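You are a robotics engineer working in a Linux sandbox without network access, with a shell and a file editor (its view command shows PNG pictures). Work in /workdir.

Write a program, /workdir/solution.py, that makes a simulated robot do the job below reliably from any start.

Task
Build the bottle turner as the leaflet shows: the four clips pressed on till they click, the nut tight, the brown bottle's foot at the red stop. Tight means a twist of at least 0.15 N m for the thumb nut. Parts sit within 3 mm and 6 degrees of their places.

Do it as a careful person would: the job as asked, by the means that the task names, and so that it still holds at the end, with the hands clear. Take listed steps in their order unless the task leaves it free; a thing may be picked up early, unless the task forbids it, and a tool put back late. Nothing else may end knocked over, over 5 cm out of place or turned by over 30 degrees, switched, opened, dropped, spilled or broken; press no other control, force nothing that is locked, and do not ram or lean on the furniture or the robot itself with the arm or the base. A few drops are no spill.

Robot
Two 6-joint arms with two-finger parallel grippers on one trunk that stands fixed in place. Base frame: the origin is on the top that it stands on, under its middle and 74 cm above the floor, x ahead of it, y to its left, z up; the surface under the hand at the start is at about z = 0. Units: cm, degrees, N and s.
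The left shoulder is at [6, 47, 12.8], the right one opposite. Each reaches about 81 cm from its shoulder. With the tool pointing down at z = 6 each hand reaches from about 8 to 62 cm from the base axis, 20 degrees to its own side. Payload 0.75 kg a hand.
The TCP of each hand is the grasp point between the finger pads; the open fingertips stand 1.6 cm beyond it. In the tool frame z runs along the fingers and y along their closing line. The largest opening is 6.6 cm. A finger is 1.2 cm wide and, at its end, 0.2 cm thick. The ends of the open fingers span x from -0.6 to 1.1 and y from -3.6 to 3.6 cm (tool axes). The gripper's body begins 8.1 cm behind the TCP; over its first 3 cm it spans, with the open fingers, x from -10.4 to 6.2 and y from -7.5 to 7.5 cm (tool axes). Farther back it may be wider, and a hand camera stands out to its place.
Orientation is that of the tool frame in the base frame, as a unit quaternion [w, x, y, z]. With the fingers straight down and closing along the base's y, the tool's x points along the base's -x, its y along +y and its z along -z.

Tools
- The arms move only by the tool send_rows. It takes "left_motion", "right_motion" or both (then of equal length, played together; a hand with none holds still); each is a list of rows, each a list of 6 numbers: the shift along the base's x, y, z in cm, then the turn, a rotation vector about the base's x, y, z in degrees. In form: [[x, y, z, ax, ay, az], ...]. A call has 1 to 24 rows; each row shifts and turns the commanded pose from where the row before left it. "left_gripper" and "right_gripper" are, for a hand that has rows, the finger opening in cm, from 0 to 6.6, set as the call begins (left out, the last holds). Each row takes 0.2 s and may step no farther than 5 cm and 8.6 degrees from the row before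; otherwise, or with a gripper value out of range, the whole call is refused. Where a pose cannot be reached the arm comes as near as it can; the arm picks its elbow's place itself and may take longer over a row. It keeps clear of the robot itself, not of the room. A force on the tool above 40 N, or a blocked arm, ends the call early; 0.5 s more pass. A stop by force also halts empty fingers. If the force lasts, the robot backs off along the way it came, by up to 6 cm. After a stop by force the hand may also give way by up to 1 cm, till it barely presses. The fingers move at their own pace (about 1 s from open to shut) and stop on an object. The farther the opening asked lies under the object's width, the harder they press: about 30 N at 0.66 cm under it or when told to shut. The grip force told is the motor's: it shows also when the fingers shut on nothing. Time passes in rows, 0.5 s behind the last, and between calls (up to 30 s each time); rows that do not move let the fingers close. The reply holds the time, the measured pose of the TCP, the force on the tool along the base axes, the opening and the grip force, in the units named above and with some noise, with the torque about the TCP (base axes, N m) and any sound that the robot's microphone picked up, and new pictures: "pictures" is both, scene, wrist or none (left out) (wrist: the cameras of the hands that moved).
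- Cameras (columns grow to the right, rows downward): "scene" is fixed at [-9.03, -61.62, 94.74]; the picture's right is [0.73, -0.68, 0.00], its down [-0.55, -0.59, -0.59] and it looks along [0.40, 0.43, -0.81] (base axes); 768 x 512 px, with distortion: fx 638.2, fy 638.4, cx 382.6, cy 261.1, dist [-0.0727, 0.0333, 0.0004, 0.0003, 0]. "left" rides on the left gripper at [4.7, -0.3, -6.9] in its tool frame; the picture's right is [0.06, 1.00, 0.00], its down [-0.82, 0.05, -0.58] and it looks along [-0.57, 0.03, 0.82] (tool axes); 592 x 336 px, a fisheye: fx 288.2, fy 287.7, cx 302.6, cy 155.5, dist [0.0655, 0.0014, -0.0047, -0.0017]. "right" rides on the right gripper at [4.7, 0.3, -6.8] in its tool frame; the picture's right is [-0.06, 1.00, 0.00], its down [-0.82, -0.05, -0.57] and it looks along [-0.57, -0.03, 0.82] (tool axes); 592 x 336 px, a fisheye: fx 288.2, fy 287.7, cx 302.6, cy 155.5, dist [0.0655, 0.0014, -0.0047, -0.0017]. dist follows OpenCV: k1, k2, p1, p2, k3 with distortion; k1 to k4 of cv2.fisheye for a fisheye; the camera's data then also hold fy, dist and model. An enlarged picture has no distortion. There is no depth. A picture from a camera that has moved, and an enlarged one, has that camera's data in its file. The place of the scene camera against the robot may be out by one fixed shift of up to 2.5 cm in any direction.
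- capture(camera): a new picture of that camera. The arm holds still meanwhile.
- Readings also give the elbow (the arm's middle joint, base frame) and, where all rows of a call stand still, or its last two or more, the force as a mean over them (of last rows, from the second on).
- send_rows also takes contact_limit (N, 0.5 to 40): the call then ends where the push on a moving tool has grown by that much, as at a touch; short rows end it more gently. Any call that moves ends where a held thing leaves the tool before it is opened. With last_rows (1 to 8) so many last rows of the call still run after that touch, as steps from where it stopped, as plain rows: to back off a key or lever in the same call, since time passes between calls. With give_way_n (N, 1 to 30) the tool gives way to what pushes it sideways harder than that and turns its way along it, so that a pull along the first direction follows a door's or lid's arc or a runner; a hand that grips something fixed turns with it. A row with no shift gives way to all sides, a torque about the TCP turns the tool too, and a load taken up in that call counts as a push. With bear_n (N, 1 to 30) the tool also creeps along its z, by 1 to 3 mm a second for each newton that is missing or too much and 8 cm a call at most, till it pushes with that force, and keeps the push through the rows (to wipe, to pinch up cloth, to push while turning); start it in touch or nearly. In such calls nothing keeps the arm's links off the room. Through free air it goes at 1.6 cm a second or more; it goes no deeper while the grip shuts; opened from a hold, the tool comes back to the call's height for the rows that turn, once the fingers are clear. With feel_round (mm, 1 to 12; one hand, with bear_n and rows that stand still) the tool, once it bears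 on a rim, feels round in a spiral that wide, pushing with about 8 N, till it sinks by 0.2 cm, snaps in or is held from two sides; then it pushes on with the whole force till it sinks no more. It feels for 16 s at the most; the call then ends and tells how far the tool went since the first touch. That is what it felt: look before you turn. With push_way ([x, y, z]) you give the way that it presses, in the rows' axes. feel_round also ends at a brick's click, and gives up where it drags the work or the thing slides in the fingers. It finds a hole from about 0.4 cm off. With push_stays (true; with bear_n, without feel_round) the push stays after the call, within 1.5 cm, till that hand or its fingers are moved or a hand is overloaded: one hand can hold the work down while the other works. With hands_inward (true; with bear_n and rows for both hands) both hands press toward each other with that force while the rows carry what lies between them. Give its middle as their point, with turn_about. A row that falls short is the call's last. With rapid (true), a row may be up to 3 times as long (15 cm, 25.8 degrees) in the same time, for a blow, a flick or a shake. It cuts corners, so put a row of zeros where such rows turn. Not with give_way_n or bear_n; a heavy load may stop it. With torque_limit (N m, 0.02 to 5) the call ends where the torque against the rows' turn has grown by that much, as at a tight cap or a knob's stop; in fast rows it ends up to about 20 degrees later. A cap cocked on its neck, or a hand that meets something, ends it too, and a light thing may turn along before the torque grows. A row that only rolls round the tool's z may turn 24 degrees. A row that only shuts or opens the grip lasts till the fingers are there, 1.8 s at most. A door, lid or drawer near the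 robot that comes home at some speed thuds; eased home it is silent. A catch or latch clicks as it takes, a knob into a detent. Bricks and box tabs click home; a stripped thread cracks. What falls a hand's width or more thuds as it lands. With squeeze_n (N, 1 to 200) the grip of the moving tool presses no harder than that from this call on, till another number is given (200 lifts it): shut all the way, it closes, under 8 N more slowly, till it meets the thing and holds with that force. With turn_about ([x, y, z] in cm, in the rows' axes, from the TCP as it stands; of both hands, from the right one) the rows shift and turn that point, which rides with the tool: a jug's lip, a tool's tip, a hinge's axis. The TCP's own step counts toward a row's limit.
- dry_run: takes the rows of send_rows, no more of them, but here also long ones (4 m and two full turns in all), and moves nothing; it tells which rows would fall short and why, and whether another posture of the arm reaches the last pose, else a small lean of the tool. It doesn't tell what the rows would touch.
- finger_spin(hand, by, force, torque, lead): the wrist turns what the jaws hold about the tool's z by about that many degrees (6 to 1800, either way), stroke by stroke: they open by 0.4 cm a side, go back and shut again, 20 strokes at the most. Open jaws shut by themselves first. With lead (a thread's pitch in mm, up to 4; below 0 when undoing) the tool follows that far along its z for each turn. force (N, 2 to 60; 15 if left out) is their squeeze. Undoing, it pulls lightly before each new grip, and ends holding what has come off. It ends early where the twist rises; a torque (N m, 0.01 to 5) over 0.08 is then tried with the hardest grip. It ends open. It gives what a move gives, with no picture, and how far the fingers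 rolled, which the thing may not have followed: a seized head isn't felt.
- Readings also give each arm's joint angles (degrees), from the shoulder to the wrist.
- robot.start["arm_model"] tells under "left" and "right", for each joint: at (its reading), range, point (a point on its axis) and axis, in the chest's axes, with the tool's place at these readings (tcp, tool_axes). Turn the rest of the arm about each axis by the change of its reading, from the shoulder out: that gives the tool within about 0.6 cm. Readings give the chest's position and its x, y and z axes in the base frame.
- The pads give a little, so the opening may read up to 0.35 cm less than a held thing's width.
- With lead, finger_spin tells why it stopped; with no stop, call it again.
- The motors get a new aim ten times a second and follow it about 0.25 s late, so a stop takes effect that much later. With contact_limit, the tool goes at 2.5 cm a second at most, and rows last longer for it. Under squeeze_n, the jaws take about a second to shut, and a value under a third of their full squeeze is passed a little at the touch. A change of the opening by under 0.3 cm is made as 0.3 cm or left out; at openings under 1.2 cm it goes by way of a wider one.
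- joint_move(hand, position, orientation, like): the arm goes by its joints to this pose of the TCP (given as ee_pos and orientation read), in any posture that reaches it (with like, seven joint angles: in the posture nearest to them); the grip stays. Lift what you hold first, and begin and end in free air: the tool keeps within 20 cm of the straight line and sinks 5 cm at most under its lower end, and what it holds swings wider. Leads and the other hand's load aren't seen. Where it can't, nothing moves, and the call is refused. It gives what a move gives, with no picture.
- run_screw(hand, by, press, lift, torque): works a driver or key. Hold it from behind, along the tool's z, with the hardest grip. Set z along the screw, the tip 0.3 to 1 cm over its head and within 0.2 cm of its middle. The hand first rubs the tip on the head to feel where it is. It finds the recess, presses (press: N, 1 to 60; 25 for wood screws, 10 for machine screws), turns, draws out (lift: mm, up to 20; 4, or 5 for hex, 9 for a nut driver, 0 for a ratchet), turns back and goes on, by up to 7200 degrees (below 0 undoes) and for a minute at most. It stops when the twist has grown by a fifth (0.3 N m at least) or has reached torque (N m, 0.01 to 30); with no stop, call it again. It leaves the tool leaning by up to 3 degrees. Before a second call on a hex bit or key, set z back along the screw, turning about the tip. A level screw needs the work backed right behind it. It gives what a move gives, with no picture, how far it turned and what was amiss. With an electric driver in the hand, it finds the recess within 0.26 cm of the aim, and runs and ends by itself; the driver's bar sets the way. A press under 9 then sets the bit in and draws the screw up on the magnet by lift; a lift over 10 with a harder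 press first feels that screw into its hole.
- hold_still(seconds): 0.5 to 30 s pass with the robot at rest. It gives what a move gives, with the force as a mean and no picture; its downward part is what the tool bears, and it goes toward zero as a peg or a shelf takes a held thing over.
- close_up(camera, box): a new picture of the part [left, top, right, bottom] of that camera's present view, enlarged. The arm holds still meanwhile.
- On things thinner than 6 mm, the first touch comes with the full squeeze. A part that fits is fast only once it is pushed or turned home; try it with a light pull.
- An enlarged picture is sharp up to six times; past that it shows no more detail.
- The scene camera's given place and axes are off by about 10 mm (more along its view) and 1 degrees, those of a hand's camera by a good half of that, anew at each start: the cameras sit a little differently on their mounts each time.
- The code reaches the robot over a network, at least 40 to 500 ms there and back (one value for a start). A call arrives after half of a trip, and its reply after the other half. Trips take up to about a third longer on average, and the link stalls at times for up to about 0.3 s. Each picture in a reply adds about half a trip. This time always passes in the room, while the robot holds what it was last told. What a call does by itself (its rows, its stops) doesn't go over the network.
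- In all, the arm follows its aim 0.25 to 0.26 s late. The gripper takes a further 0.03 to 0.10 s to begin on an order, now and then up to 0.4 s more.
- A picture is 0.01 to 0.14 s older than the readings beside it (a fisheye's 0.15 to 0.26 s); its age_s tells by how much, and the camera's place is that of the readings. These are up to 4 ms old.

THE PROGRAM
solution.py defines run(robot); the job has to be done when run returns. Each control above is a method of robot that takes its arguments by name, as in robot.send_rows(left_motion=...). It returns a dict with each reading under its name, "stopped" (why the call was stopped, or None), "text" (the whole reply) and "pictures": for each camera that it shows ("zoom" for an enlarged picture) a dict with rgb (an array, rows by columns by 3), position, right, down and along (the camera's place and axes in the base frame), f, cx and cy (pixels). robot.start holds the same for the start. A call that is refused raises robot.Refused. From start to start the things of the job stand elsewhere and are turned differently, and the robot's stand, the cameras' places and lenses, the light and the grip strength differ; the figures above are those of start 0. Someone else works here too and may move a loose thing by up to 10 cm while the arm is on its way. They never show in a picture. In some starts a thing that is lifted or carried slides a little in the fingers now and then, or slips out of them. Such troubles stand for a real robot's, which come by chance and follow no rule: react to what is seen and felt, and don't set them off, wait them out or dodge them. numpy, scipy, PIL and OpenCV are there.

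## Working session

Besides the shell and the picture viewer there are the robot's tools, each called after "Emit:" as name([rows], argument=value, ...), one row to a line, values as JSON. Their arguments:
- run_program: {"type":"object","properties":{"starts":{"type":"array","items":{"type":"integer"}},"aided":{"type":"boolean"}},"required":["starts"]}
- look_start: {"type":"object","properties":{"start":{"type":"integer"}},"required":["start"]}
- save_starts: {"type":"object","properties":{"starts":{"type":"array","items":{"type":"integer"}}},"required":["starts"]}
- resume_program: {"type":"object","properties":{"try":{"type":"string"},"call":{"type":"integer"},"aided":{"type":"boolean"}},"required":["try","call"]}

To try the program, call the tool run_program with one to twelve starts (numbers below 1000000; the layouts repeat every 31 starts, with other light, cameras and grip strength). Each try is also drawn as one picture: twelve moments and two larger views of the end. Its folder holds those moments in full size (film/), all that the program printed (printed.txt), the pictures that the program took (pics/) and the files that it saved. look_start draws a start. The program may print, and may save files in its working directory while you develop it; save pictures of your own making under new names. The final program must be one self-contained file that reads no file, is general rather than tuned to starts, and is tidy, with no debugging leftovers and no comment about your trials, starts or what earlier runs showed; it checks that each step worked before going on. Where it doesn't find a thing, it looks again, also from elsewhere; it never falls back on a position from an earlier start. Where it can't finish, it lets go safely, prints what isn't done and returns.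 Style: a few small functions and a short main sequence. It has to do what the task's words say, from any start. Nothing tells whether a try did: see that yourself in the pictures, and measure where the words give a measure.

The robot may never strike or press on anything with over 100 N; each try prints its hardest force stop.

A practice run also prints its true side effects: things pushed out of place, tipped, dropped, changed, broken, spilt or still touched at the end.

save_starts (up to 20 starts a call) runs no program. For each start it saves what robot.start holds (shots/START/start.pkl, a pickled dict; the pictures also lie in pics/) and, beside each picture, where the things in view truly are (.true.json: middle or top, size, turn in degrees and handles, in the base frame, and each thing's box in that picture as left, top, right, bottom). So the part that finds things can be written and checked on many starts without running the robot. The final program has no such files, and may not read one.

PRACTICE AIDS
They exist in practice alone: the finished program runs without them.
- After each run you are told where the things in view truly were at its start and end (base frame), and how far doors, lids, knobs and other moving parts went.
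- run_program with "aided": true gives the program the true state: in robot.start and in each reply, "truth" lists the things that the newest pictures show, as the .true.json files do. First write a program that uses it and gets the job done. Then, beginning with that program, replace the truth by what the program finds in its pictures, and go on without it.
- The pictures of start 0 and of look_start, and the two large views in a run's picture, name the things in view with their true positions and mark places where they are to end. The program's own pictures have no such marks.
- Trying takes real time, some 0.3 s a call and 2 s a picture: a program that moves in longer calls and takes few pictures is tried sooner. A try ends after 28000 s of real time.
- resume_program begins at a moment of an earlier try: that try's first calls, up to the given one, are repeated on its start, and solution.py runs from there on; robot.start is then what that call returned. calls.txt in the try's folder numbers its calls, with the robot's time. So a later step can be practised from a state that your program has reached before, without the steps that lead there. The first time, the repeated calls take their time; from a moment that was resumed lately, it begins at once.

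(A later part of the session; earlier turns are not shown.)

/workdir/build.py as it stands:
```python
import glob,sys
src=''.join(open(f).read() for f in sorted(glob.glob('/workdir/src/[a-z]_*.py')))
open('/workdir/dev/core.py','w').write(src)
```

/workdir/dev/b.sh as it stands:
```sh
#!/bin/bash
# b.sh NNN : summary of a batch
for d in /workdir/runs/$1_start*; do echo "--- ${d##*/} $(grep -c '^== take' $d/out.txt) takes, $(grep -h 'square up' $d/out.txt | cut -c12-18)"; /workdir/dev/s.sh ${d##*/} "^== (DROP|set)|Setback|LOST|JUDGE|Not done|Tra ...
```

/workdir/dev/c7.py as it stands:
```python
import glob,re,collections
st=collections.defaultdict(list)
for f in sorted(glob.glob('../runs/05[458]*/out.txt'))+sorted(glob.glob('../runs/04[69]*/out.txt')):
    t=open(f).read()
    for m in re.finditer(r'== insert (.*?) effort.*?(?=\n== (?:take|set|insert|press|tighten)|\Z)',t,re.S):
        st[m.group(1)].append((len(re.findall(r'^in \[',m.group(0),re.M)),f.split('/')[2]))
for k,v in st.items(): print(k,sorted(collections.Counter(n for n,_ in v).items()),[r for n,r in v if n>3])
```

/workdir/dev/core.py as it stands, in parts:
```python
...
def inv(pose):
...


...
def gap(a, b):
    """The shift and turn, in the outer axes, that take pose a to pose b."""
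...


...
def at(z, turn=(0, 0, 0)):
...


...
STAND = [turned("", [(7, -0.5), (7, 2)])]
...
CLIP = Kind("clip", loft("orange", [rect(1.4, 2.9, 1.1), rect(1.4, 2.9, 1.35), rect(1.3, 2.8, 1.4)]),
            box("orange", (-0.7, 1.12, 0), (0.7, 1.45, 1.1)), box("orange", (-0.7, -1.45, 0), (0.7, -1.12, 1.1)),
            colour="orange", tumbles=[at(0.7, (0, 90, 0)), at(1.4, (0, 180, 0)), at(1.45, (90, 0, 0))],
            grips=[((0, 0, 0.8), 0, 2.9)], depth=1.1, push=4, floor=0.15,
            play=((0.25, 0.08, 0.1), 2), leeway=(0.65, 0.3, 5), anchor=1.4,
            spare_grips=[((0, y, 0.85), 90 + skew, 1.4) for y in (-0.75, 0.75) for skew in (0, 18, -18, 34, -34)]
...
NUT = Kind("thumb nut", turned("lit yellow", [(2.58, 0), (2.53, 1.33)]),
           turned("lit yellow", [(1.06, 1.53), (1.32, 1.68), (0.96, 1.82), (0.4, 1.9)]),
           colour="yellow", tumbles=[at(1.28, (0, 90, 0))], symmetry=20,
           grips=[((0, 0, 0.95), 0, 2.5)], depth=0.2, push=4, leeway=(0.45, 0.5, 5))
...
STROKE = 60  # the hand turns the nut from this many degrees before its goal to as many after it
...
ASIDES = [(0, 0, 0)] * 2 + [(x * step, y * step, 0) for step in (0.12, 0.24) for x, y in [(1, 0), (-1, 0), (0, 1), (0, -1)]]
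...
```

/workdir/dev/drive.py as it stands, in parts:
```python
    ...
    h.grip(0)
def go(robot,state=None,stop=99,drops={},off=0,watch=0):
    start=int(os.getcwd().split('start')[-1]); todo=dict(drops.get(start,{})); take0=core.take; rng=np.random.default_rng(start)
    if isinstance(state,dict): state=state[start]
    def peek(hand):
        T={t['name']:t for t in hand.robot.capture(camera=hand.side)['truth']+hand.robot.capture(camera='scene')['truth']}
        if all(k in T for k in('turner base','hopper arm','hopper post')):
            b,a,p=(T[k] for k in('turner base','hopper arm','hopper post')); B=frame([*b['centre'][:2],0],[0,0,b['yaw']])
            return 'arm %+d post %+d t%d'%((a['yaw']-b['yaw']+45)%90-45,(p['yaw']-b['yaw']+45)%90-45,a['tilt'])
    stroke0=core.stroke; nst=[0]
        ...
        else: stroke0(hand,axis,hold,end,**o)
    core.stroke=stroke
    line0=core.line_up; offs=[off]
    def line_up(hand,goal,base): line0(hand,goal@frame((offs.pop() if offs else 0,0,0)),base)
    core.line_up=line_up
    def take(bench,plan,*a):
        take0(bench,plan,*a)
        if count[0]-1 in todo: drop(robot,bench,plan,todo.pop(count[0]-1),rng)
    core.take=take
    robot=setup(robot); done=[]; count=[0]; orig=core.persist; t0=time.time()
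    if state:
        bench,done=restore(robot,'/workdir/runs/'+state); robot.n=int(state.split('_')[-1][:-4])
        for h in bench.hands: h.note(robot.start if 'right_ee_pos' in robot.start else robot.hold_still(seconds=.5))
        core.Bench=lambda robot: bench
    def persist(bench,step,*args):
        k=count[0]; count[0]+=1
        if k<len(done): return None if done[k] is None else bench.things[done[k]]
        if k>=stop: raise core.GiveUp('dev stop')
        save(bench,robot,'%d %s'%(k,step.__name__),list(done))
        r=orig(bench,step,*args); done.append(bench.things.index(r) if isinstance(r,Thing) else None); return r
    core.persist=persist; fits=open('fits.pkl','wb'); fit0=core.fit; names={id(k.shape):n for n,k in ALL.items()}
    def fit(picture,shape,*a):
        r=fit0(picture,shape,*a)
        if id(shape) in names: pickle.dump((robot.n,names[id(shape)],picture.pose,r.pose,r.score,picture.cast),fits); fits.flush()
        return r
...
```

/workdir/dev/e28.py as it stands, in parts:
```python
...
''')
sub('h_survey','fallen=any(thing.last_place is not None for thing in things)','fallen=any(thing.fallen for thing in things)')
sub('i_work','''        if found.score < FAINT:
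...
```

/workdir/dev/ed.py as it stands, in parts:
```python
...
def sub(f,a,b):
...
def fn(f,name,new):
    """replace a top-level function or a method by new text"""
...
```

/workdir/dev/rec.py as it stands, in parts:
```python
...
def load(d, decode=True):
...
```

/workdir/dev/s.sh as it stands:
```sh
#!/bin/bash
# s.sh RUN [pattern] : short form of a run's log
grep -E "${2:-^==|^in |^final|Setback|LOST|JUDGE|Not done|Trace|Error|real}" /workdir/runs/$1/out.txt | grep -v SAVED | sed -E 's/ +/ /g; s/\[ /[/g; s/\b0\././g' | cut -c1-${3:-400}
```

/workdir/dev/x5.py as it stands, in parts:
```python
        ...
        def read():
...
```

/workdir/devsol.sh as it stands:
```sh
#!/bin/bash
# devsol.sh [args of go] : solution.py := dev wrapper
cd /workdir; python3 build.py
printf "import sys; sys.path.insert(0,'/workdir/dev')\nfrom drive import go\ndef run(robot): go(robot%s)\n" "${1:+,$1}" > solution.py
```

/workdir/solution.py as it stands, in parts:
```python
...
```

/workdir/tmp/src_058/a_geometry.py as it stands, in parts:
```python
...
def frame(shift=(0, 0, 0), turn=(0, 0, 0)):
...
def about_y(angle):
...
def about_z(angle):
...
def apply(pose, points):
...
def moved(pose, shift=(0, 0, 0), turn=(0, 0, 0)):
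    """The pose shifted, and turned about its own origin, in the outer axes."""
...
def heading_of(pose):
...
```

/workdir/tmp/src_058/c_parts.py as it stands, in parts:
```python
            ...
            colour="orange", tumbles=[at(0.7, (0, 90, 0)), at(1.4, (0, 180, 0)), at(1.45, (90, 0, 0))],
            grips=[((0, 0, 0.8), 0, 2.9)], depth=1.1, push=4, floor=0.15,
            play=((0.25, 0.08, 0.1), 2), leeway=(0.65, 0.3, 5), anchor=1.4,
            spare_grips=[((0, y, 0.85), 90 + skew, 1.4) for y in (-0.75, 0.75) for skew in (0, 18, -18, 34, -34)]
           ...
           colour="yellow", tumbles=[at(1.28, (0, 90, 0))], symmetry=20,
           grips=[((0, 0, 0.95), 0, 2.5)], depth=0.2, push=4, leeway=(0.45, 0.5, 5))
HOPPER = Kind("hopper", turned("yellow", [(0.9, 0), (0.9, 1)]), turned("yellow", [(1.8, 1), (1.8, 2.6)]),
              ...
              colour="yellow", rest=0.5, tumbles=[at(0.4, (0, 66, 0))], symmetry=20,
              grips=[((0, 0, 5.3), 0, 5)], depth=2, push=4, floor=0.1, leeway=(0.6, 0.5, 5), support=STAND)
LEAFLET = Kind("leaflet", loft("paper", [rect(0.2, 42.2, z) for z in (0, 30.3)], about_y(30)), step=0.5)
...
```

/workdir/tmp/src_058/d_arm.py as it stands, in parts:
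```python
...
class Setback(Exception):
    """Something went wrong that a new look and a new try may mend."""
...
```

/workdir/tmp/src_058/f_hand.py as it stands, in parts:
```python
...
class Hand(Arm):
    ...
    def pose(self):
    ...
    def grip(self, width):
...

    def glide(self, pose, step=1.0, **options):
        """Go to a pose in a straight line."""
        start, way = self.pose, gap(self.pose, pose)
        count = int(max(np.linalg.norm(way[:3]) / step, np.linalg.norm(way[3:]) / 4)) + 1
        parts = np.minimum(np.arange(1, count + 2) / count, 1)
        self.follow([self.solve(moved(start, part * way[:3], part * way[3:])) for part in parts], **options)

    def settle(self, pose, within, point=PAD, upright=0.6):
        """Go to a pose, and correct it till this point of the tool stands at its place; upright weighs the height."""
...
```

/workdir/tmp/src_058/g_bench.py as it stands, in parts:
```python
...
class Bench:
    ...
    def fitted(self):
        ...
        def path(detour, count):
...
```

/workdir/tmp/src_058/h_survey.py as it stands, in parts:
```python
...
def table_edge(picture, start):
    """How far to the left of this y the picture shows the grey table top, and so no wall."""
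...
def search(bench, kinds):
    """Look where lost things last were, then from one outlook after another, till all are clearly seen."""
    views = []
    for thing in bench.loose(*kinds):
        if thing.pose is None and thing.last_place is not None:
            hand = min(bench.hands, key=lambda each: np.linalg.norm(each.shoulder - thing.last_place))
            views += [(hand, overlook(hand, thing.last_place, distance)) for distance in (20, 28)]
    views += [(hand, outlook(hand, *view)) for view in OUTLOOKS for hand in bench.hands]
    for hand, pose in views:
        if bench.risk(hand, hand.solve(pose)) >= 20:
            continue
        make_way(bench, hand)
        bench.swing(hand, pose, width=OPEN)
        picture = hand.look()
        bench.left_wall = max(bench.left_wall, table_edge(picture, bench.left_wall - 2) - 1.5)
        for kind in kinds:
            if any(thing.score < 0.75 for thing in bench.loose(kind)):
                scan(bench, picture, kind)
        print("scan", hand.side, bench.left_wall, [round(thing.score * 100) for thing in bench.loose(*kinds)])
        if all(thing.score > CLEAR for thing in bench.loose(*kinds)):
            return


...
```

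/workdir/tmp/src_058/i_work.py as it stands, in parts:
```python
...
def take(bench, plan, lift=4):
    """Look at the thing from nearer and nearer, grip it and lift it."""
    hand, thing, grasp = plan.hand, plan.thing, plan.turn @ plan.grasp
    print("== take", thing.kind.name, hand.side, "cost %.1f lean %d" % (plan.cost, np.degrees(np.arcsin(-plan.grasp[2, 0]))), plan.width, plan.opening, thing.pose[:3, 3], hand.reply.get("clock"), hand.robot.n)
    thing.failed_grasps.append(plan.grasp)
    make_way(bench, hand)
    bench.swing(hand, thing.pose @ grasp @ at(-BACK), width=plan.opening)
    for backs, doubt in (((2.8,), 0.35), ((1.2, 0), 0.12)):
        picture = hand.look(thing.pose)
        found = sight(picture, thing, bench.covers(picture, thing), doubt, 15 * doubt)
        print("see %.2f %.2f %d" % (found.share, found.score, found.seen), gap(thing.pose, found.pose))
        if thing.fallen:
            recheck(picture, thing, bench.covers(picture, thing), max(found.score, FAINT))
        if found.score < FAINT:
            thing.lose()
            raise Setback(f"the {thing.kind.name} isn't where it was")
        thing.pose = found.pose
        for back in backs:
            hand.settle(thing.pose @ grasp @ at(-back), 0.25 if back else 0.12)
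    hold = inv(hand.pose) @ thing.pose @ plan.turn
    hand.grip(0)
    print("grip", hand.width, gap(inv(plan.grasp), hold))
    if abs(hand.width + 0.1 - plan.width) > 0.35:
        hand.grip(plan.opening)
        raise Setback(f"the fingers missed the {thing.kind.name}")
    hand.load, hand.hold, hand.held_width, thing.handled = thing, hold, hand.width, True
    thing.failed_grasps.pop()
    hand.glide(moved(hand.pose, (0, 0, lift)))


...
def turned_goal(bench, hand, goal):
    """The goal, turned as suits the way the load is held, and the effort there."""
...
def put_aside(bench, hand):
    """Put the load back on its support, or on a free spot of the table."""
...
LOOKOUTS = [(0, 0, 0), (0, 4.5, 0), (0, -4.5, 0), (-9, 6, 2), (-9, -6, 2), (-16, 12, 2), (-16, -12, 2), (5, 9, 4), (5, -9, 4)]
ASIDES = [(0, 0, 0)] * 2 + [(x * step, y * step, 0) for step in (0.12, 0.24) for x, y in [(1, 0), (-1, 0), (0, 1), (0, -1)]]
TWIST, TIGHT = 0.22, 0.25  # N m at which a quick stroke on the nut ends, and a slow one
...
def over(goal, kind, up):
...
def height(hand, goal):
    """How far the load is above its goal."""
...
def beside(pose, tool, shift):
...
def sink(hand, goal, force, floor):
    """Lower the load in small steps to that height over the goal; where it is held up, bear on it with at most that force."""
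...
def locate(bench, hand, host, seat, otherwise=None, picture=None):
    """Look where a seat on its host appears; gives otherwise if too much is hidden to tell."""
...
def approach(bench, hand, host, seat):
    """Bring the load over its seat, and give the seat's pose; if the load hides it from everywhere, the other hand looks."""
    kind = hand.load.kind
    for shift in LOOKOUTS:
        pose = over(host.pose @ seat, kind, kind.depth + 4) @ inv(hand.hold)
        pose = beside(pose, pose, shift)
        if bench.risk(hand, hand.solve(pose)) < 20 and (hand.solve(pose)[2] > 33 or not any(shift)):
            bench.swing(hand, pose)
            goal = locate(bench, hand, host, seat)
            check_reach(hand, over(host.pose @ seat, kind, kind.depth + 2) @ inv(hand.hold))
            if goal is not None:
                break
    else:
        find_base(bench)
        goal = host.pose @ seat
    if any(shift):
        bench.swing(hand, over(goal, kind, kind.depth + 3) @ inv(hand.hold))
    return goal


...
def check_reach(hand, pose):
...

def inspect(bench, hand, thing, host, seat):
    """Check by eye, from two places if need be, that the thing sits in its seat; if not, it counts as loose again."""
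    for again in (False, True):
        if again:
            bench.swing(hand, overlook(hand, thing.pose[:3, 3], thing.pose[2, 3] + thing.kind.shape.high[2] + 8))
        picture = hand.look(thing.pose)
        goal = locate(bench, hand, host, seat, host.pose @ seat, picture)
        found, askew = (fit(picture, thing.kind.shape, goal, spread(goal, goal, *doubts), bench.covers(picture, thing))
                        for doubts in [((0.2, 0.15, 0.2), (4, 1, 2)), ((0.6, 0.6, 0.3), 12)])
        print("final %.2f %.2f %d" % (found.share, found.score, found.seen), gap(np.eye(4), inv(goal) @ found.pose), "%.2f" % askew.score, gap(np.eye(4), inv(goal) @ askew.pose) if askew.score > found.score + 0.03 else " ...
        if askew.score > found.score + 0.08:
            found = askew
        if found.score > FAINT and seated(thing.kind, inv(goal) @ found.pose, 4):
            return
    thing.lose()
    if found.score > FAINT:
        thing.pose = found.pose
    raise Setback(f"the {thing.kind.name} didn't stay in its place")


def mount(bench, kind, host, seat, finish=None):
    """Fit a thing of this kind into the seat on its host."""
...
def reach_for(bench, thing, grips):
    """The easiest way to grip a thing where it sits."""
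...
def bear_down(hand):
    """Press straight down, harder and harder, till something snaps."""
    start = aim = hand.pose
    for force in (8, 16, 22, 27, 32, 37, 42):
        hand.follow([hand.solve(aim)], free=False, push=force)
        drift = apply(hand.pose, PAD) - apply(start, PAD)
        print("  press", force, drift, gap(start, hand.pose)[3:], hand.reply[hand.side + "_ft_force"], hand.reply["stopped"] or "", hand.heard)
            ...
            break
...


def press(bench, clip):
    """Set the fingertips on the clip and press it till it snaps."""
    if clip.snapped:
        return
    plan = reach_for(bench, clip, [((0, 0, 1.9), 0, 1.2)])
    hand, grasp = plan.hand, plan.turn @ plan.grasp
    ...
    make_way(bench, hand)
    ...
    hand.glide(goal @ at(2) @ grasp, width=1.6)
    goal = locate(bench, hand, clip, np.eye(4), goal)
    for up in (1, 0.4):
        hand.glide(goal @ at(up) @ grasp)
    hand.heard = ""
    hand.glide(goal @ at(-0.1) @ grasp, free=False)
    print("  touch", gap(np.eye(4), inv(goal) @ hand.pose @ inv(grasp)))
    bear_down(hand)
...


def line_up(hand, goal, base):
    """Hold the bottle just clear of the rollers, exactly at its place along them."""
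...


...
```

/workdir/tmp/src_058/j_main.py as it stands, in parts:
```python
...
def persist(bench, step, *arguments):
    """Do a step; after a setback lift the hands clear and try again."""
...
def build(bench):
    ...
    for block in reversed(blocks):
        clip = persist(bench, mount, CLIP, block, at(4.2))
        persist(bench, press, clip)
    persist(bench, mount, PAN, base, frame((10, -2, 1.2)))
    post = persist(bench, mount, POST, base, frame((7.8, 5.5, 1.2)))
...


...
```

```bash
cd /workdir/dev; cat > /tmp/e1.py <<'E'
import sys; sys.path.insert(0,'/workdir/dev')
from ed import *
# wall only from the left hand
sub('h_survey','''        bench.left_wall = max(bench.left_wall, table_edge(picture, bench.left_wall - 2) - 1.5)
''','''        if hand.side == "left":
            bench.left_wall = max(bench.left_wall, table_edge(picture, bench.left_wall - 2) - 1.5)
''')
# grips are checked by width and force
sub('f_hand','''    def glide(self, pose''','''    def grab(self, width, within):
        """Shut the fingers; gives whether they now squeeze something of this width."""
        self.grip(0)
        return abs(self.width + 0.1 - width) < within and self.reply[self.side + "_finger_force"] > 10

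    def glide(self, pose''')
sub('i_work','''    hand.grip(0)
    print("grip", hand.width, gap(inv(plan.grasp), hold))
    if abs(hand.width + 0.1 - plan.width) > 0.35:
        hand.grip(plan.opening)
        raise Setback(f"the fingers missed the {thing.kind.name}")
''','''    if not hand.grab(plan.width, 0.35):
        print("grip", hand.width, hand.reply[hand.side + "_finger_force"], hand.reply["stopped"])
        hand.grip(plan.opening)
        raise Setback(f"the fingers missed the {thing.kind.name}")
    print("grip", hand.width, gap(inv(plan.grasp), hold))
''')
sub('i_work','''        hand.grip(0)
        if abs(hand.width + 0.1 - plan.width) > 0.5:
''','''        if not hand.grab(plan.width, 0.5):
''')
sub('c_parts','grips=[((0, 0, 0.8), 0, 2.9)], depth=1.1','grips=[((0, 0, 0.88), 0, 2.9)], depth=1.1')
sub('c_parts','leeway=(0.65, 0.3, 5), anchor=1.4','leeway=(0.24, 0.3, 5), anchor=1.4')
sub('c_parts','leeway=(0.45, 0.5, 5))','leeway=(0.24, 0.5, 5))')
sub('c_parts','leeway=(0.6, 0.5, 5), support=STAND','leeway=(0.45, 0.5, 5), support=STAND')
fn('i_work','seated','''
def seated(kind, miss, grace=(0, 0, 0)):
    """Whether a thing that is off its seat by this pose sits well; grace adds to its leeway."""
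    miss, (aside, up, tilt) = gap(np.eye(4), miss), np.add(kind.leeway, grace)
    angles = miss[3:5 if kind.symmetry < 90 else 6]
    return abs(miss[:2]).max() < aside and -0.7 < miss[2] < up and np.linalg.norm(angles) < tilt
''')
sub('i_work','inv(goal) @ found.pose, 4):','inv(goal) @ found.pose, (0.15, 0, 4)):')
sub('i_work','ASIDES = [(0, 0, 0)] * 2 +','ASIDES = [(0, 0, 0)] * 3 +')
fn('i_work','insert','''
def lower(bench, hand, host, seat, goal, shift):
    """Lower the load to the mouth of its seat, looking on the way, and on into it, shifted thus; gives the seat's pose."""
    kind = hand.load.kind
    for up in (1.9, 1.1, 0.45):
        if up < 1.9:
            goal = locate(bench, hand, host, seat, goal)
        hover = over(moved(goal, shift), kind, kind.depth + up) @ inv(hand.hold)
        check_reach(hand, hover)
        hand.glide(hover)
        print("  hover", gap(np.eye(4), inv(goal) @ hand.pose @ hand.hold))
    hand.settle(hover, 0.13, hand.hold[:3, 3], 0.3)
    for step in kind.entry:
        hand.glide(moved(goal, shift) @ step @ inv(hand.hold), free=False)
        print("  entry", gap(np.eye(4), inv(goal) @ hand.pose @ hand.hold), hand.reply[hand.side + "_ft_force"])
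    sink(hand, moved(goal, shift), min(kind.push, 8), kind.floor)
    if 0.2 < height(hand, goal) < kind.depth - 0.4:
        sink(hand, goal, kind.push, kind.floor)
    return locate(bench, hand, host, seat, goal)


def insert(bench, hand, host, seat):
    """Bring the load into its seat by eye; after a miss, lift it, allow for how it drifted and try a little to one side."""
    kind = hand.load.kind
    goal, effort = turned_goal(bench, hand, host.pose @ seat)
    print("== insert", kind.name, "effort %.1f" % effort, hand.robot.n)
    if effort == np.inf:
        put_aside(bench, hand)
        raise Setback(f"the {kind.name} needs another grip")
    seat = inv(host.pose) @ goal @ about_z(STROKE * (kind is NUT))
    goal, drift = approach(bench, hand, host, seat), np.zeros(3)
    for aside in ASIDES:
        aside = as_faced(hand.pose, aside)
        goal = lower(bench, hand, host, seat, goal, aside - drift)
        print("in", gap(np.eye(4), inv(goal) @ hand.load.pose), drift)
        if seated(kind, inv(goal) @ hand.load.pose) or "snap" in hand.heard:
            return goal
        miss = (hand.load.pose - over(goal, kind, height(hand, goal)))[:3, 3] - aside
        drift = np.clip(drift + 0.5 * miss, -0.3, 0.3)
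        hand.glide(moved(hand.pose, (0, 0, kind.depth + 2.8 - height(hand, goal))), free=False)
    put_aside(bench, hand)
    raise Setback(f"the {kind.name} didn't go in")
''')
fn('i_work','beside','''
def as_faced(tool, shift):
    return apply(about_z(heading_of(tool @ about_y(180))), shift)
''')
sub('i_work','pose = beside(pose, pose, shift)','pose = moved(pose, as_faced(pose, shift))')
sub('i_work','(8, 16, 22, 27, 32, 37, 42)','(8, 16, 22, 27, 32, 36)')
sub('i_work','''    if clip.snapped:
        return
    plan = reach_for(bench, clip''','''    plan = reach_for(bench, clip''')
sub('i_work','''    goal = locate(bench, hand, clip, np.eye(4), goal)
    for up in (1, 0.4):
''','''    goal = locate(bench, hand, clip, np.eye(4), goal)
    if not seated(CLIP, inv(clip.seat) @ clip.stance):
        clip.seat, clip.pose = None, goal
        raise Setback("a clip sits too far aside to be pressed")
    for up in (1, 0.4):
''')
sub('i_work','''def line_up(''','''def fit_clip(bench, block):
    """Set a clip on the block, unless one waits there, and press it home."""
    waiting = [thing for thing in bench.fitted() if thing.kind is CLIP and not thing.snapped]
    clip = waiting[0] if waiting else mount(bench, CLIP, block, at(4.2))
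    if not clip.snapped:
        press(bench, clip)


def line_up(''')
sub('i_work','''    inspect(bench, hand, thing, host, seat)
    return thing
''','''    if not thing.snapped:
        inspect(bench, hand, thing, host, seat)
    return thing
''')
sub('j_main','''        clip = persist(bench, mount, CLIP, block, at(4.2))
        persist(bench, press, clip)
''','''        persist(bench, fit_clip, block)
''')
E
python3 /tmp/e1.py; grep -n "beside\|def moved\|def apply" -A3 ../src/*.py | head -40; grep -n "snap" ../runs/058_start156/out.txt | head; cd ..; python3 build.py
```

```text
../src/a_geometry.py:56:def apply(pose, points):
../src/a_geometry.py-57-    return np.asarray(points, float) @ pose[:3, :3].T + pose[:3, 3]
../src/a_geometry.py-58-
../src/a_geometry.py-59-
--
../src/a_geometry.py:66:def moved(pose, shift=(0, 0, 0), turn=(0, 0, 0)):
../src/a_geometry.py-67-    """The pose shifted, and turned about its own origin, in the outer axes."""
../src/a_geometry.py-68-    new = frame(turn=turn) @ pose
../src/a_geometry.py-69-    new[:3, 3] = pose[:3, 3] + shift
--
../src/b_vision.py:107:        beside = 1.3 * self.normal[:, None, ::-1] * [1, -1]
../src/b_vision.py:108:        rgb = sum(sample(picture.image, line + k * beside) for k in (-1, 0, 1)) / 3
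../src/b_vision.py-109-        steep = np.linalg.norm(rgb[:, 2:] - rgb[:, :-2], axis=2)
../src/b_vision.py-110-        peak = (steep[:, 1:-1] >= steep[:, 2:]) & (steep[:, 1:-1] >= steep[:, :-2])
../src/b_vision.py-111-        clear = peak * ramp(steep[:, 1:-1], 3, 9) * (0.5 + 0.5 * ramp(self.contrast(picture, line[:, 2:-2], 2.5), 0.08, 0.35))
291:  press 22 [-0.1   0.2  -0.17] [ 0.73  0.28 -0.19] [-2.9, 5.1, 13.0]  heard: snap
336:  press 22 [-0.12  0.2  -0.12] [ 0.59  0.66 -0.34] [0.7, 0.7, 9.2]  heard: snap
381:  press 27 [-0.03 -0.05 -0.13] [-0.75  0.2  -0.12] [-3.3, -11.2, 12.9]  heard: snap
438:  press 22 [-0.07  0.24 -0.1 ] [-0.18  0.16  0.03] [-7.9, -13.8, 10.5]  heard: snap
```

```bash
cd /workdir/dev; python3 - <<'E'
s=open('drive.py').read()
s=s.replace("off=0,watch=0):","off=0,watch=0,clipoff={}):")
s=s.replace("    core.take=take\n","""    core.take=take
    let0=core.let_go; coff=list(clipoff.get(start,[]))
    def let_go(hand):
        if hand.load and hand.load.kind is CLIP and hand.load.seat is not None and coff:
            x=coff.pop(0)
            if x: print('== DROP shift',x); P=hand.pose@hand.hold; hand.glide(P@frame((x,0,0))@inv(hand.hold),free=False)
        let0(hand)
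    core.let_go=let_go
""")
open('drive.py','w').write(s)
E
cd ..
./devsol.sh "clipoff={203:[.35,0,-.5,0,.7],205:[0,-.3,0,.45],300:[.4,0,0,-.4]}"; cat solution.py
```

```text
import sys; sys.path.insert(0,'/workdir/dev')
from drive import go
def run(robot): go(robot,clipoff={203:[.35,0,-.5,0,.7],205:[0,-.3,0,.45],300:[.4,0,0,-.4]})
```

Emit:
run_program(starts=[203,205,161,202,300,301], aided=true)

```text
start 203: the program ran to its end; ended at 1408 s after 829 calls; force stops 0; side effects: none; picture: runs/062_start203/film.png
truly, at the start (base frame, cm): turner base middle [33.5, 7.7, 2.3], turned -91.0 degrees; bearing block middle [32.1, 50.0, 2.5], turned -121.0 degrees; bearing block middle [32.8, 42.5, 2.5], turned -119.0 degrees; bearing block middle [30.3, 33.4, 2.5], turned -75.0 degrees; bearing block middle [28.4, 28.5, 2.5], turned -60.0 degrees; roller middle [42.2, 39.3, 2.3], turned -83.0 degrees; roller middle [48.5, 40.1, 2.3], turned -83.0 degrees; small brown bottle middle [48.2, -34.1, 3.7], turned -70.0 degrees; stop peg middle [35.6, -23.3, 4.7], turned 79.0 degrees; hopper post middle [34.3, -29.8, 7.2], turned -101.0 degrees; hopper arm middle [18.3, -32.1, 0.6], turned -175.0 degrees; sand hopper middle [32.9, -37.5, 3.7], turned 79.0 degrees; catch pan middle [13.9, -9.8, 1.5], turned -113.0 degrees; bearing clip middle [31.1, 36.9, 0.7], turned -97.0 degrees; bearing clip middle [19.0, 39.1, 0.7], turned -120.0 degrees; bearing clip middle [18.5, 27.1, 0.7], turned -89.0 degrees
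truly, at the end (base frame, cm): turner base middle [33.5, 7.7, 2.3], turned -91.0 degrees; bearing block middle [29.0, 21.1, 3.7], turned -91.0 degrees; bearing block middle [34.2, 21.1, 3.7], turned -90.0 degrees; bearing block middle [28.8, 4.3, 3.7], turned -91.0 degrees; bearing block middle [34.1, 4.3, 3.7], turned -90.0 degrees; roller middle [34.2, 12.6, 5.4], turned -90.0 degrees; roller middle [28.8, 12.7, 5.4], turned -91.0 degrees; small brown bottle middle [31.5, 7.8, 8.7], turned -90.0 degrees; stop peg middle [31.6, 18.7, 5.4], turned 156.0 degrees; hopper post middle [38.8, -0.2, 7.9], turned -91.0 degrees; hopper arm middle [34.9, -0.1, 13.3], turned -91.0 degrees; sand hopper middle [31.3, -0.1, 14.5], turned 130.0 degrees; catch pan middle [31.5, -2.2, 2.7], turned -90.0 degrees; bearing clip middle [28.8, 4.3, 6.0], turned -91.0 degrees; bearing clip middle [34.2, 4.3, 6.0], turned 91.0 degrees; bearing clip middle [29.0, 21.1, 6.0], turned -90.0 degrees

start 205: the program ran to its end; ended at 1275 s after 844 calls; force stops 0; side effects: none; picture: runs/062_start205/film.png
truly, at the start (base frame, cm): turner base middle [30.7, 3.3, 2.3], turned -84.0 degrees; bearing block middle [35.7, 40.1, 2.5], turned -118.0 degrees; bearing block middle [38.3, 30.3, 2.5], turned -125.0 degrees; bearing block middle [19.1, 34.8, 2.5], turned -83.0 degrees; bearing block middle [31.7, 29.6, 2.5], turned -78.0 degrees; roller middle [46.3, 38.7, 2.3], turned -103.0 degrees; roller middle [52.5, 37.3, 2.3], turned -103.0 degrees; small brown bottle middle [47.3, -36.6, 3.7], turned -94.0 degrees; stop peg middle [37.0, -21.5, 4.7], turned 90.0 degrees; hopper post middle [36.9, -28.2, 7.2], turned -90.0 degrees; hopper arm middle [26.1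, -37.1, 0.6], turned 170.0 degrees; sand hopper middle [36.9, -36.0, 3.7], turned 90.0 degrees; catch pan middle [29.3, -21.7, 1.5], turned -98.0 degrees; bearing clip middle [28.7, 44.3, 0.7], turned -68.0 degrees; bearing clip middle [17.5, 28.1, 0.7], turned -81.0 degrees; bearing clip middle [14.3, 32.7, 0.7], turned -70.0 degrees
truly, at the end (base frame, cm): turner base middle [30.7, 3.3, 2.3], turned -84.0 degrees; bearing block middle [26.4, -0.6, 3.7], turned 95.0 degrees; bearing block middle [24.8, 16.2, 3.7], turned 95.0 degrees; bearing block middle [30.1, 16.7, 3.7], turned -84.0 degrees; bearing block middle [31.8, 0.0, 3.8], turned -84.0 degrees; roller middle [31.0, 8.4, 5.4], turned 96.0 degrees; roller middle [25.6, 7.7, 5.4], turned 95.0 degrees; small brown bottle middle [28.8, 3.0, 8.7], turned -84.0 degrees; stop peg middle [27.7, 14.1, 5.4], turned -172.0 degrees; hopper post middle [36.9, -4.0, 7.9], turned -84.0 degrees; hopper arm middle [33.0, -4.3, 13.3], turned -85.0 degrees; sand hopper middle [29.4, -4.6, 14.5], turned 125.0 degrees; catch pan middle [29.8, -6.9, 2.7], turned -84.0 degrees; bearing clip middle [26.4, -0.6, 6.0], turned -84.0 degrees; bearing clip middle [24.8, 16.2, 6.0], turned -84.0 degrees; bearing clip middle [31.9, 0.0, 6.1], turned 95.0 degrees

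start 161: the program ran to its end; ended at 1426 s after 812 calls; force stops 0; side effects: none; picture: runs/062_start161/film.png
truly, at the start (base frame, cm): turner base middle [36.5, -2.6, 2.3], turned -84.0 degrees; bearing block middle [29.9, 33.8, 2.5], turned -126.0 degrees; bearing block middle [34.1, 28.0, 2.5], turned -79.0 degrees; bearing block middle [18.0, 21.6, 2.5], turned -72.0 degrees; bearing block middle [31.9, 19.3, 2.5], turned -111.0 degrees; roller middle [43.4, 29.4, 2.3], turned -106.0 degrees; roller middle [49.5, 27.7, 2.3], turned -106.0 degrees; small brown bottle middle [44.1, -32.9, 3.7], turned -95.0 degrees; stop peg middle [33.2, -31.2, 4.7], turned 91.0 degrees; hopper post middle [33.2, -37.9, 7.2], turned -89.0 degrees; hopper arm middle [17.6, -33.7, 0.6], turned 150.0 degrees; sand hopper middle [33.3, -45.7, 3.7], turned 91.0 degrees; catch pan middle [20.0, -21.3, 1.5], turned -128.0 degrees; bearing clip middle [16.3, 33.6, 0.7], turned -128.0 degrees; bearing clip middle [20.7, 29.1, 0.7], turned -70.0 degrees; bearing clip middle [27.4, 27.9, 0.7], turned -99.0 degrees
truly, at the end (base frame, cm): turner base middle [36.5, -2.6, 2.3], turned -84.0 degrees; bearing block middle [30.5, 10.3, 3.7], turned -84.0 degrees; bearing block middle [37.5, -5.9, 3.7], turned -84.0 degrees; bearing block middle [35.7, 10.8, 3.7], turned -84.0 degrees; bearing block middle [32.3, -6.5, 3.7], turned -84.0 degrees; roller middle [31.3, 1.7, 5.4], turned -84.0 degrees; roller middle [36.7, 2.4, 5.4], turned -84.0 degrees; small brown bottle middle [34.5, -2.6, 8.7], turned -83.0 degrees; stop peg middle [33.4, 8.2, 5.4], turned 147.0 degrees; hopper post middle [42.7, -9.7, 7.9], turned -84.0 degrees; hopper arm middle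 [38.8, -10.1, 13.3], turned -84.0 degrees; sand hopper middle [35.2, -10.5, 14.5], turned 135.0 degrees; catch pan middle [35.7, -12.7, 2.7], turned -84.0 degrees; bearing clip middle [37.6, -5.9, 6.0], turned -83.0 degrees; bearing clip middle [32.3, -6.5, 6.0], turned 97.0 degrees; bearing clip middle [35.7, 10.8, 6.0], turned -84.0 degrees

start 202: the program ran to its end; ended at 1486 s after 821 calls; force stops 0; side effects: none; picture: runs/062_start202/film.png
truly, at the start (base frame, cm): turner base middle [34.2, 1.3, 2.3], turned -88.0 degrees; bearing block middle [35.9, 47.9, 2.5], turned -121.0 degrees; bearing block middle [18.9, 31.1, 2.5], turned -72.0 degrees; bearing block middle [39.9, 20.2, 2.5], turned -84.0 degrees; bearing block middle [23.6, 22.4, 2.5], turned -122.0 degrees; roller middle [44.2, 39.6, 2.3], turned -86.0 degrees; roller middle [50.6, 40.1, 2.3], turned -86.0 degrees; small brown bottle middle [47.0, -30.8, 3.7], turned -99.0 degrees; stop peg middle [34.3, -25.1, 4.7], turned 82.0 degrees; hopper post middle [33.4, -31.8, 7.2], turned -98.0 degrees; hopper arm middle [23.0, -35.5, 0.6], turned 165.0 degrees; sand hopper middle [32.3, -39.5, 3.7], turned 82.0 degrees; catch pan middle [20.1, -18.9, 1.5], turned -106.0 degrees; bearing clip middle [36.1, 35.1, 0.7], turned -86.0 degrees; bearing clip middle [32.9, 28.3, 0.7], turned -69.0 degrees; bearing clip middle [26.2, 34.0, 0.7], turned -120.0 degrees
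truly, at the end (base frame, cm): turner base middle [34.2, 1.3, 2.3], turned -88.0 degrees; bearing block middle [29.2, 14.6, 3.7], turned -89.0 degrees; bearing block middle [29.5, -2.2, 3.8], turned -89.0 degrees; bearing block middle [34.9, -2.1, 3.7], turned -88.0 degrees; bearing block middle [34.4, 14.7, 3.7], turned -88.0 degrees; roller middle [34.8, 6.5, 5.4], turned -88.0 degrees; roller middle [29.3, 6.2, 5.4], turned -89.0 degrees; small brown bottle middle [32.2, 1.3, 8.6], turned -88.0 degrees; stop peg middle [31.9, 12.3, 5.4], turned 153.0 degrees; hopper post middle [39.8, -6.3, 7.9], turned -88.0 degrees; hopper arm middle [35.9, -6.4, 13.3], turned -89.0 degrees; sand hopper middle [32.2, -6.5, 14.5], turned 114.0 degrees; catch pan middle [32.4, -8.7, 2.7], turned -88.0 degrees; bearing clip middle [35.0, -2.1, 6.0], turned -88.0 degrees; bearing clip middle [29.2, 14.6, 6.0], turned -88.0 degrees; bearing clip middle [29.4, -2.2, 6.1], turned 91.0 degrees

start 300: the program ran to its end; ended at 1391 s after 876 calls; force stops 0; side effects: none; picture: runs/062_start300/film.png
truly, at the start (base frame, cm): turner base middle [35.8, -3.6, 2.3], turned -79.0 degrees; bearing block middle [30.8, 40.1, 2.5], turned -60.0 degrees; bearing block middle [30.4, 33.2, 2.5], turned -113.0 degrees; bearing block middle [24.8, 26.6, 2.5], turned -94.0 degrees; bearing block middle [18.5, 7.0, 2.5], turned -59.0 degrees; roller middle [37.4, 28.3, 2.3], turned -90.0 degrees; roller middle [43.8, 28.3, 2.3], turned -90.0 degrees; small brown bottle middle [51.7, -44.9, 3.7], turned -126.0 degrees; stop peg middle [36.1, -35.3, 4.7], turned 90.0 degrees; hopper post middle [36.1, -42.0, 7.2], turned -90.0 degrees; hopper arm middle [25.4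, -44.0, 0.6], turned -179.0 degrees; sand hopper middle [36.1, -49.8, 3.7], turned 90.0 degrees; catch pan middle [17.1, -23.5, 1.5], turned -103.0 degrees; bearing clip middle [17.5, 33.7, 0.7], turned -110.0 degrees; bearing clip middle [23.9, 31.4, 0.7], turned -70.0 degrees; bearing clip middle [20.3, 12.1, 0.7], turned -110.0 degrees
truly, at the end (base frame, cm): turner base middle [35.8, -3.6, 2.3], turned -80.0 degrees; bearing block middle [31.8, -7.8, 3.7], turned -80.0 degrees; bearing block middle [28.8, 8.7, 3.7], turned -80.0 degrees; bearing block middle [34.0, 9.7, 3.7], turned -79.0 degrees; bearing block middle [37.1, -6.8, 3.8], turned -79.0 degrees; roller middle [35.6, 1.6, 5.4], turned -79.0 degrees; roller middle [30.3, 0.4, 5.4], turned -80.0 degrees; small brown bottle middle [33.9, -3.9, 8.7], turned -79.0 degrees; stop peg middle [31.8, 6.9, 5.4], turned 174.0 degrees; hopper post middle [42.5, -10.2, 7.9], turned -80.0 degrees; hopper arm middle [38.7, -11.0, 13.3], turned -80.0 degrees; sand hopper middle [35.1, -11.6, 14.5], turned 161.0 degrees; catch pan middle [35.7, -13.8, 2.7], turned -80.0 degrees; bearing clip middle [31.8, -7.8, 6.0], turned 102.0 degrees; bearing clip middle [37.3, -6.8, 6.1], turned 99.0 degrees; bearing clip middle [34.0, 9.7, 6.0], turned -79.0 degrees

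start 301: the program ran to its end; ended at 1751 s after 938 calls; force stops 0; side effects: none; picture: runs/062_start301/film.png
truly, at the start (base frame, cm): turner base middle [34.6, 11.5, 2.3], turned -88.0 degrees; bearing block middle [18.8, 47.1, 2.5], turned -99.0 degrees; bearing block middle [28.4, 46.9, 2.5], turned -107.0 degrees; bearing block middle [23.6, 30.6, 2.5], turned -81.0 degrees; bearing block middle [27.8, 34.1, 2.5], turned -117.0 degrees; roller middle [40.1, 41.9, 2.3], turned -99.0 degrees; roller middle [46.4, 40.9, 2.3], turned -99.0 degrees; small brown bottle middle [48.7, -26.5, 3.7], turned -112.0 degrees; stop peg middle [34.5, -17.9, 4.7], turned 85.0 degrees; hopper post middle [33.9, -24.6, 7.2], turned -95.0 degrees; hopper arm middle [25.0, -26.7, 0.6], turned 171.0 degrees; sand hopper middle [33.2, -32.4, 3.7], turned 85.0 degrees; catch pan middle [21.4, -7.6, 1.5], turned -89.0 degrees; bearing clip middle [23.1, 53.8, 0.7], turned -99.0 degrees; bearing clip middle [30.1, 50.8, 0.7], turned -104.0 degrees; bearing clip middle [21.3, 42.2, 0.7], turned -89.0 degrees
truly, at the end (base frame, cm): turner base middle [34.6, 11.5, 2.3], turned -88.0 degrees; bearing block middle [29.5, 24.8, 3.7], turned -89.0 degrees; bearing block middle [35.4, 8.1, 3.8], turned -88.0 degrees; bearing block middle [30.0, 8.0, 3.7], turned -88.0 degrees; bearing block middle [34.9, 25.0, 3.8], turned -88.0 degrees; roller middle [35.3, 16.4, 5.4], turned 92.0 degrees; roller middle [29.7, 16.2, 5.4], turned 91.0 degrees; small brown bottle middle [32.6, 11.6, 8.6], turned -88.0 degrees; stop peg middle [32.2, 22.5, 5.4], turned 134.0 degrees; hopper post middle [40.2, 3.9, 7.9], turned -88.0 degrees; hopper arm middle [36.3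, 3.8, 13.3], turned -89.0 degrees; sand hopper middle [32.6, 3.8, 14.5], turned 117.0 degrees; catch pan middle [32.9, 1.5, 2.7], turned -88.0 degrees; bearing clip middle [29.8, 8.0, 6.1], turned 92.0 degrees; bearing clip middle [35.0, 25.0, 6.1], turned 93.0 degrees; bearing clip middle [35.6, 8.1, 6.1], turned 92.0 degrees
```

```bash
cd /workdir; dev/b.sh 062; cd dev; sed -i 's/05\[458\]\*/062*/; s/+sorted(glob.glob(.\.\.\/runs\/04\[69\]\*\/out.txt.))//' c7.py; python3 c7.py
```

```text
--- 062_start161 18 takes,  0.1317
== set down clip [16. 9. .]
JUDGE(mm) 15 arm -1,-1,-1 y0 t1; hopp -1,-1,-1 t1; 
--- 062_start202 18 takes,  0.0841
Setback: the clip isn't where it was.
JUDGE(mm) 15 arm -0,-2,-1 y-1 t1; hopp -1,-3,-1 t1; clip -1,-3,0 y-1 t3 !!
--- 062_start203 19 takes,  -0.066
== DROP shift .35
Setback: the clip isn't where it was.
== DROP shift -.5
== set down clip [16. 27. .]
JUDGE(mm) 15 arm -0,-1,-1 y0 t1; hopp 0,-1,-1 t1; 
--- 062_start205 17 takes,  0.1245
== DROP shift -.3
== DROP shift .45
JUDGE(mm) 15 arm -0,-2,-1 y-1 t1; hopp -1,-1,-1 t1; 
--- 062_start300 19 takes,  -0.027
== DROP shift .4
Setback: the clip can't be brought to its place as it is held.
== set down clip [16. -9. .]
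Setback: the clip needs another grip.
== DROP shift -.4
LOST hopper arm [25.88 -48.06 4.52] 
JUDGE(mm) 15 arm -0,-1,-1 y0 t1; hopp -0,-1,-1 t1; clip 0,3,0 y-1 t4 !!; 
--- 062_start301 20 takes,  0.0205
== set down clip [24. 36. .]
== set down hopper arm [16. -18. .6]
== set down thumb nut [16. -9. .]
JUDGE(mm) 15 arm -0,-2,-1 y-1 t1; hopp -2,-3,-1 t1 !!; clip -1,-3,0 y0 t3 !!; 
bearing block [(1, 22), (2, 1), (4, 1)] ['062_start301']
stop peg [(1, 5), (2, 1)] []
roller [(1, 12)] []
clip [(0, 2), (1, 23), (2, 1)] []
catch pan [(1, 5), (2, 1)] []
hopper post [(1, 5), (2, 1)] []
bottle [(1, 6)] []
hopper arm [(1, 5), (2, 1)] []
thumb nut [(1, 6)] []
hopper [(1, 6)] []
```

```bash
cd /workdir; for r in 203 205 300; do echo "## $r"; dev/s.sh 062_start$r "^== (DROP|press|insert clip)|^final|Setback|snap|touch|^host" | awk '/insert clip/{f=1} f' | grep -A9 "DROP" | cut -c1-150 | head -40; done
```

```text
## 203
== DROP shift .35
host .00 .42 34 .06 [-. . . -.11 -.03 -. ]
final .57 .52 239 [-.11 -. -.05 .01 -.32 .26] .58 [-.12 .02 .03 1.03 -.98 .74]
== press left cost 2.0 lean 18 296
host .57 .51 296 .03 [-.06 .02 -. -.22 -1.94 .04]
host .59 .54 321 .03 [.03 .01 -.08 -.05 .81 .32]
 touch [.23 .07 .18 .21 -.74 .14]
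 press 32 [-.03 .01 -.14] [.74 .17 -.52] [-5.3, 6.4, 14.2] heard: snap
Setback: the clip isn't where it was.
== insert clip effort 1.5 329
--
== DROP shift -.5
host .00 .00 0 .09 [. . . . . .]
final .92 .69 217 [.09 . -.23 .8 .14 -1.22] .69 
== press left cost 1.0 lean 0 390
host .76 .62 235 .03 [.08 .02 -.11 .39 -.15 -1.38]
host .82 .60 207 .02 [.09 .03 -.08 .81 -1.29 -1.04]
 touch [.15 .05 .12 .11 -.48 .03]
 press 22 [.04 .04 -.08] [. -. -.] [-6.4, 11.6, 13.7] heard: snap
 sink 0 [.03 -.04 .29 -.4 -.16 .31] [-3.1, 6.9, 2.0] heard: snap
 sink 0 [-.01 .02 .05 -.4 -.16 .31] [1.0, -1.2, 4.4] heard: snap
## 205
== DROP shift -.3
host .16 .45 38 .06 [. -.01 . .23 .08 .04]
final .76 .64 226 [-.04 .02 .1 1.33 -.68 -.54] .67 
== press left cost 1.9 lean 18 359
host .72 .59 271 .03 [.06 -. -. -.05 -2.22 -.88]
host .74 .60 298 .03 [.07 -.01 -.04 .46 -.47 -.41]
 touch [.04 -.03 .11 .07 -.08 .05]
 press 27 [-.06 .05 -.16] [.73 .41 -.23] [-2.8, 3.6, 13.8] heard: snap
== insert clip effort .7 382
host 1.00 .77 116 .02 [-.01 .01 .03 -.02 .07 -.09]
--
== DROP shift .45
host .00 .00 0 .09 [. . . . . .]
final .92 .71 218 [. -.06 -.19 -.71 .03 1.97] .74 [-.06 -.17 -.16 -4.64 2.88 2.21]
== press right cost .9 lean 6 451
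host .91 .66 244 .03 [-.03 -.01 -.01 .6 1.38 1.55]
host .94 .65 282 .03 [-.05 -.02 .01 .38 2.96 1.5 ]
 touch [-.14 .06 .09 .14 .41 -.17]
 press 27 [.04 .09 -.13] [-.74 .39 -.04] [-7.7, -15.7, 14.1] heard: snap
final .87 .84 1502 [-. .06 -.05 -.14 -.19 .01] .84 
final 1.00 .83 284 [-.01 .02 -. -.09 -.09 -.02] .83 
## 300
== DROP shift .4
host .00 .35 35 .04 [-. -.01 . .35 .21 -.11]
final .68 .57 253 [-.12 .01 -.02 .49 -.59 .15] .58 
== press left cost 1.9 lean 18 317
host .58 .54 297 .03 [.02 -.03 -.13 .31 .58 -.4 ]
host .62 .52 309 .03 [.03 -.03 -.14 .34 .89 -.61]
 touch [.12 .03 .16 -.32 -.27 -.01]
 press 27 [-.07 -.04 -.15] [.98 .86 .02] [-4.7, 7.0, 14.3] heard: snap
== insert clip effort 1.8 340
host .71 .67 212 .02 [-.01 -.01 .03 .32 -.32 .04]
--
== DROP shift -.4
host .00 .45 12 .08 [. . -. -.05 .05 -.01]
final .96 .74 258 [.05 -.02 .09 1.44 .5 -.57] .74 
== press right cost 1.0 lean 6 477
host .97 .68 299 .02 [.04 -.03 .03 -.69 1.11 -.1 ]
host .97 .65 342 .02 [.02 -.03 .04 -.87 2.16 -.03]
 touch [-.05 .05 .17 -.04 .11 .32]
 press 27 [-.03 .13 -.26] [-1. .4 .01] [-9.1, -12.3, 11.9] heard: snap
final .81 .78 1407 [.04 .03 -.05 -.03 -.23 -.1 ] .79 
final 1.00 .81 309 [-.04 -.03 .06 -.44 .13 .08] .81 
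```

```bash
cd /workdir; for r in 202 203; do grep -B6 -A8 "isn't where" runs/062_start$r/out.txt | grep -v SAVED | cut -c1-170; echo; done; grep -B12 -A3 "can't be brought" runs/062_start300/out.txt | cut -c1-170; grep SAVED runs/062_start205/out.txt | sed -n 9,11p;  grep SAVED runs/062_start161/out.txt | sed -n 10p
```

```text
  press 22 [-0.15  0.29 -0.15] [ 0.62  0.32 -0.31] [4.3, -2.0, 9.5]  heard: snap
== take clip left cost 1.0 lean 6 2.9 4.5 [26.42 33.87  0.  ] 630.2 356
see 0.97 0.72 253 [-0.04  0.01 -0.06 -0.11  0.04  0.28]
  settle 1 [0.08 0.04 0.03]
see 0.00 0.00 316 [ 0.  0. -0.  0. -0.  0.]
Setback: the clip isn't where it was.
scan left 67.0 [75, 79]
== take clip left cost 1.2 lean 6 2.9 4.5 [31.48 37.91  0.  ] 648.9 366
see 0.97 0.71 255 [ 0.01  0.03 -0.03  0.13 -0.08  0.24]
  settle 1 [ 0.01 -0.03 -0.01]
see 0.78 0.65 315 [ 0.04  0.03 -0.04  0.   -0.03  0.12]
  settle 1 [0.06 0.07 0.2 ]
  settle 1 [-0.05  0.02 -0.01]
grip 2.77 [ 0.01  0.05  0.01  0.19  0.18 -0.21]

  press 22 [-0.01 -0.02 -0.05] [ 0.16 -0.05 -0.32] [-4.7, 5.3, 11.0]  
  press 27 [-0.03  0.17 -0.  ] [ 0.24  0.03 -0.33] [0.0, -2.7, 7.7]  
  press 32 [-0.03  0.01 -0.14] [ 0.74  0.17 -0.52] [-5.3, 6.4, 14.2]  heard: snap
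== take clip left cost 2.0 lean 12 2.9 4.5 [22.75 31.82  0.  ] 521.6 311
see 0.26 0.26 273 [ 1.22 -0.41  0.32 -0.38 -0.26 -8.76]
Setback: the clip isn't where it was.
scan left 67.00999999999999 [79, 73, 73]
== take clip left cost 2.1 lean 12 2.9 4.5 [29.26 29.25  0.  ] 535.2 318
see 0.72 0.62 275 [-0.03 -0.11  0.04 -0.11 -0.03  0.09]
  settle 1 [-0.13  0.08  0.06]
see 0.78 0.62 341 [ 0.    0.03 -0.02  0.08 -0.1   0.15]
  settle 1 [-0.13 -0.02 -0.08]
  settle 2 [-0.05 -0.08  0.06]
grip 2.77 [-0.11 -0.02 -0.04 -0.02 -0.25 -0.39]

== SAVED 419 12 fit_clip 643.4 662.3
== take clip left cost 2.6 lean 18 2.9 4.5 [23.53 31.24  0.  ] 643.4 419
see 0.78 0.65 276 [-0.23  0.2  -0.2  -0.02  0.02 -0.14]
  settle 1 [ 0.07 -0.01 -0.06]
see 0.75 0.64 362 [ 0.01  0.09 -0.01 -0.06 -0.03  0.04]
  settle 1 [ 0.07 -0.05  0.08]
  settle 1 [-0.04  0.   -0.04]
grip 2.75 [-0.01  0.04  0.04  0.04 -0.01  0.14]
== insert clip effort 1.3 431
held 0.50 0.51 347 [ 0.03 -0.05 -0.19  0.07 -6.4   0.05] 
base 0.98 0.97 0.29 0.02 [ 0.13 -0.27 -0.07 -0.13 -0.26 -0.01]
host 1.00 0.76 134 0.02 [-0.02 -0.01  0.04 -0.01 -0.38  0.02]
Setback: the clip can't be brought to its place as it is held.
== insert clip effort inf 436
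== set down clip [16. -9.  0.]
held 0.56 0.56 346 [-0.02  0.01  0.01 -0.32 -0.3  -0.23] 
== SAVED 256 8 mount 383.3 342.1
== SAVED 292 9 fit_clip 429.8 342.1
== SAVED 332 10 fit_clip 484.9 342.1
== SAVED 279 9 fit_clip 495.2 393.1
```

```bash
cd /workdir/dev; python3 - <<'E'
s=open('drive.py').read()
a=s.index("    let0=core.let_go"); b=s.index("    core.let_go=let_go\n")+len("    core.let_go=let_go\n")
s=s[:a]+"""    low0=core.lower; seat0=core.seated; coff=list(clipoff.get(start,[])); blind=[0]
    def lower(bench,hand,host,seat,goal,shift):
        if hand.load.kind is CLIP and coff:
            x,blind[0]=coff.pop(0); print('== DROP shift',x,blind); shift=shift+goal[:3,0]*x
        return low0(bench,hand,host,seat,goal,shift)
    def seated(*a):
        if blind[0]: blind[0]-=1; return True
        return seat0(*a)
    core.lower=lower; core.seated=seated
"""+s[b:]
open('drive.py','w').write(s)
E
cd ..; ./devsol.sh "'062_start205/state_292.pkl',stop=13,clipoff={205:[(.4,0),(0,0),(-.4,1),(0,0),(.45,2),(0,0),(-.6,2)]}"
```

```text
(no output)
```

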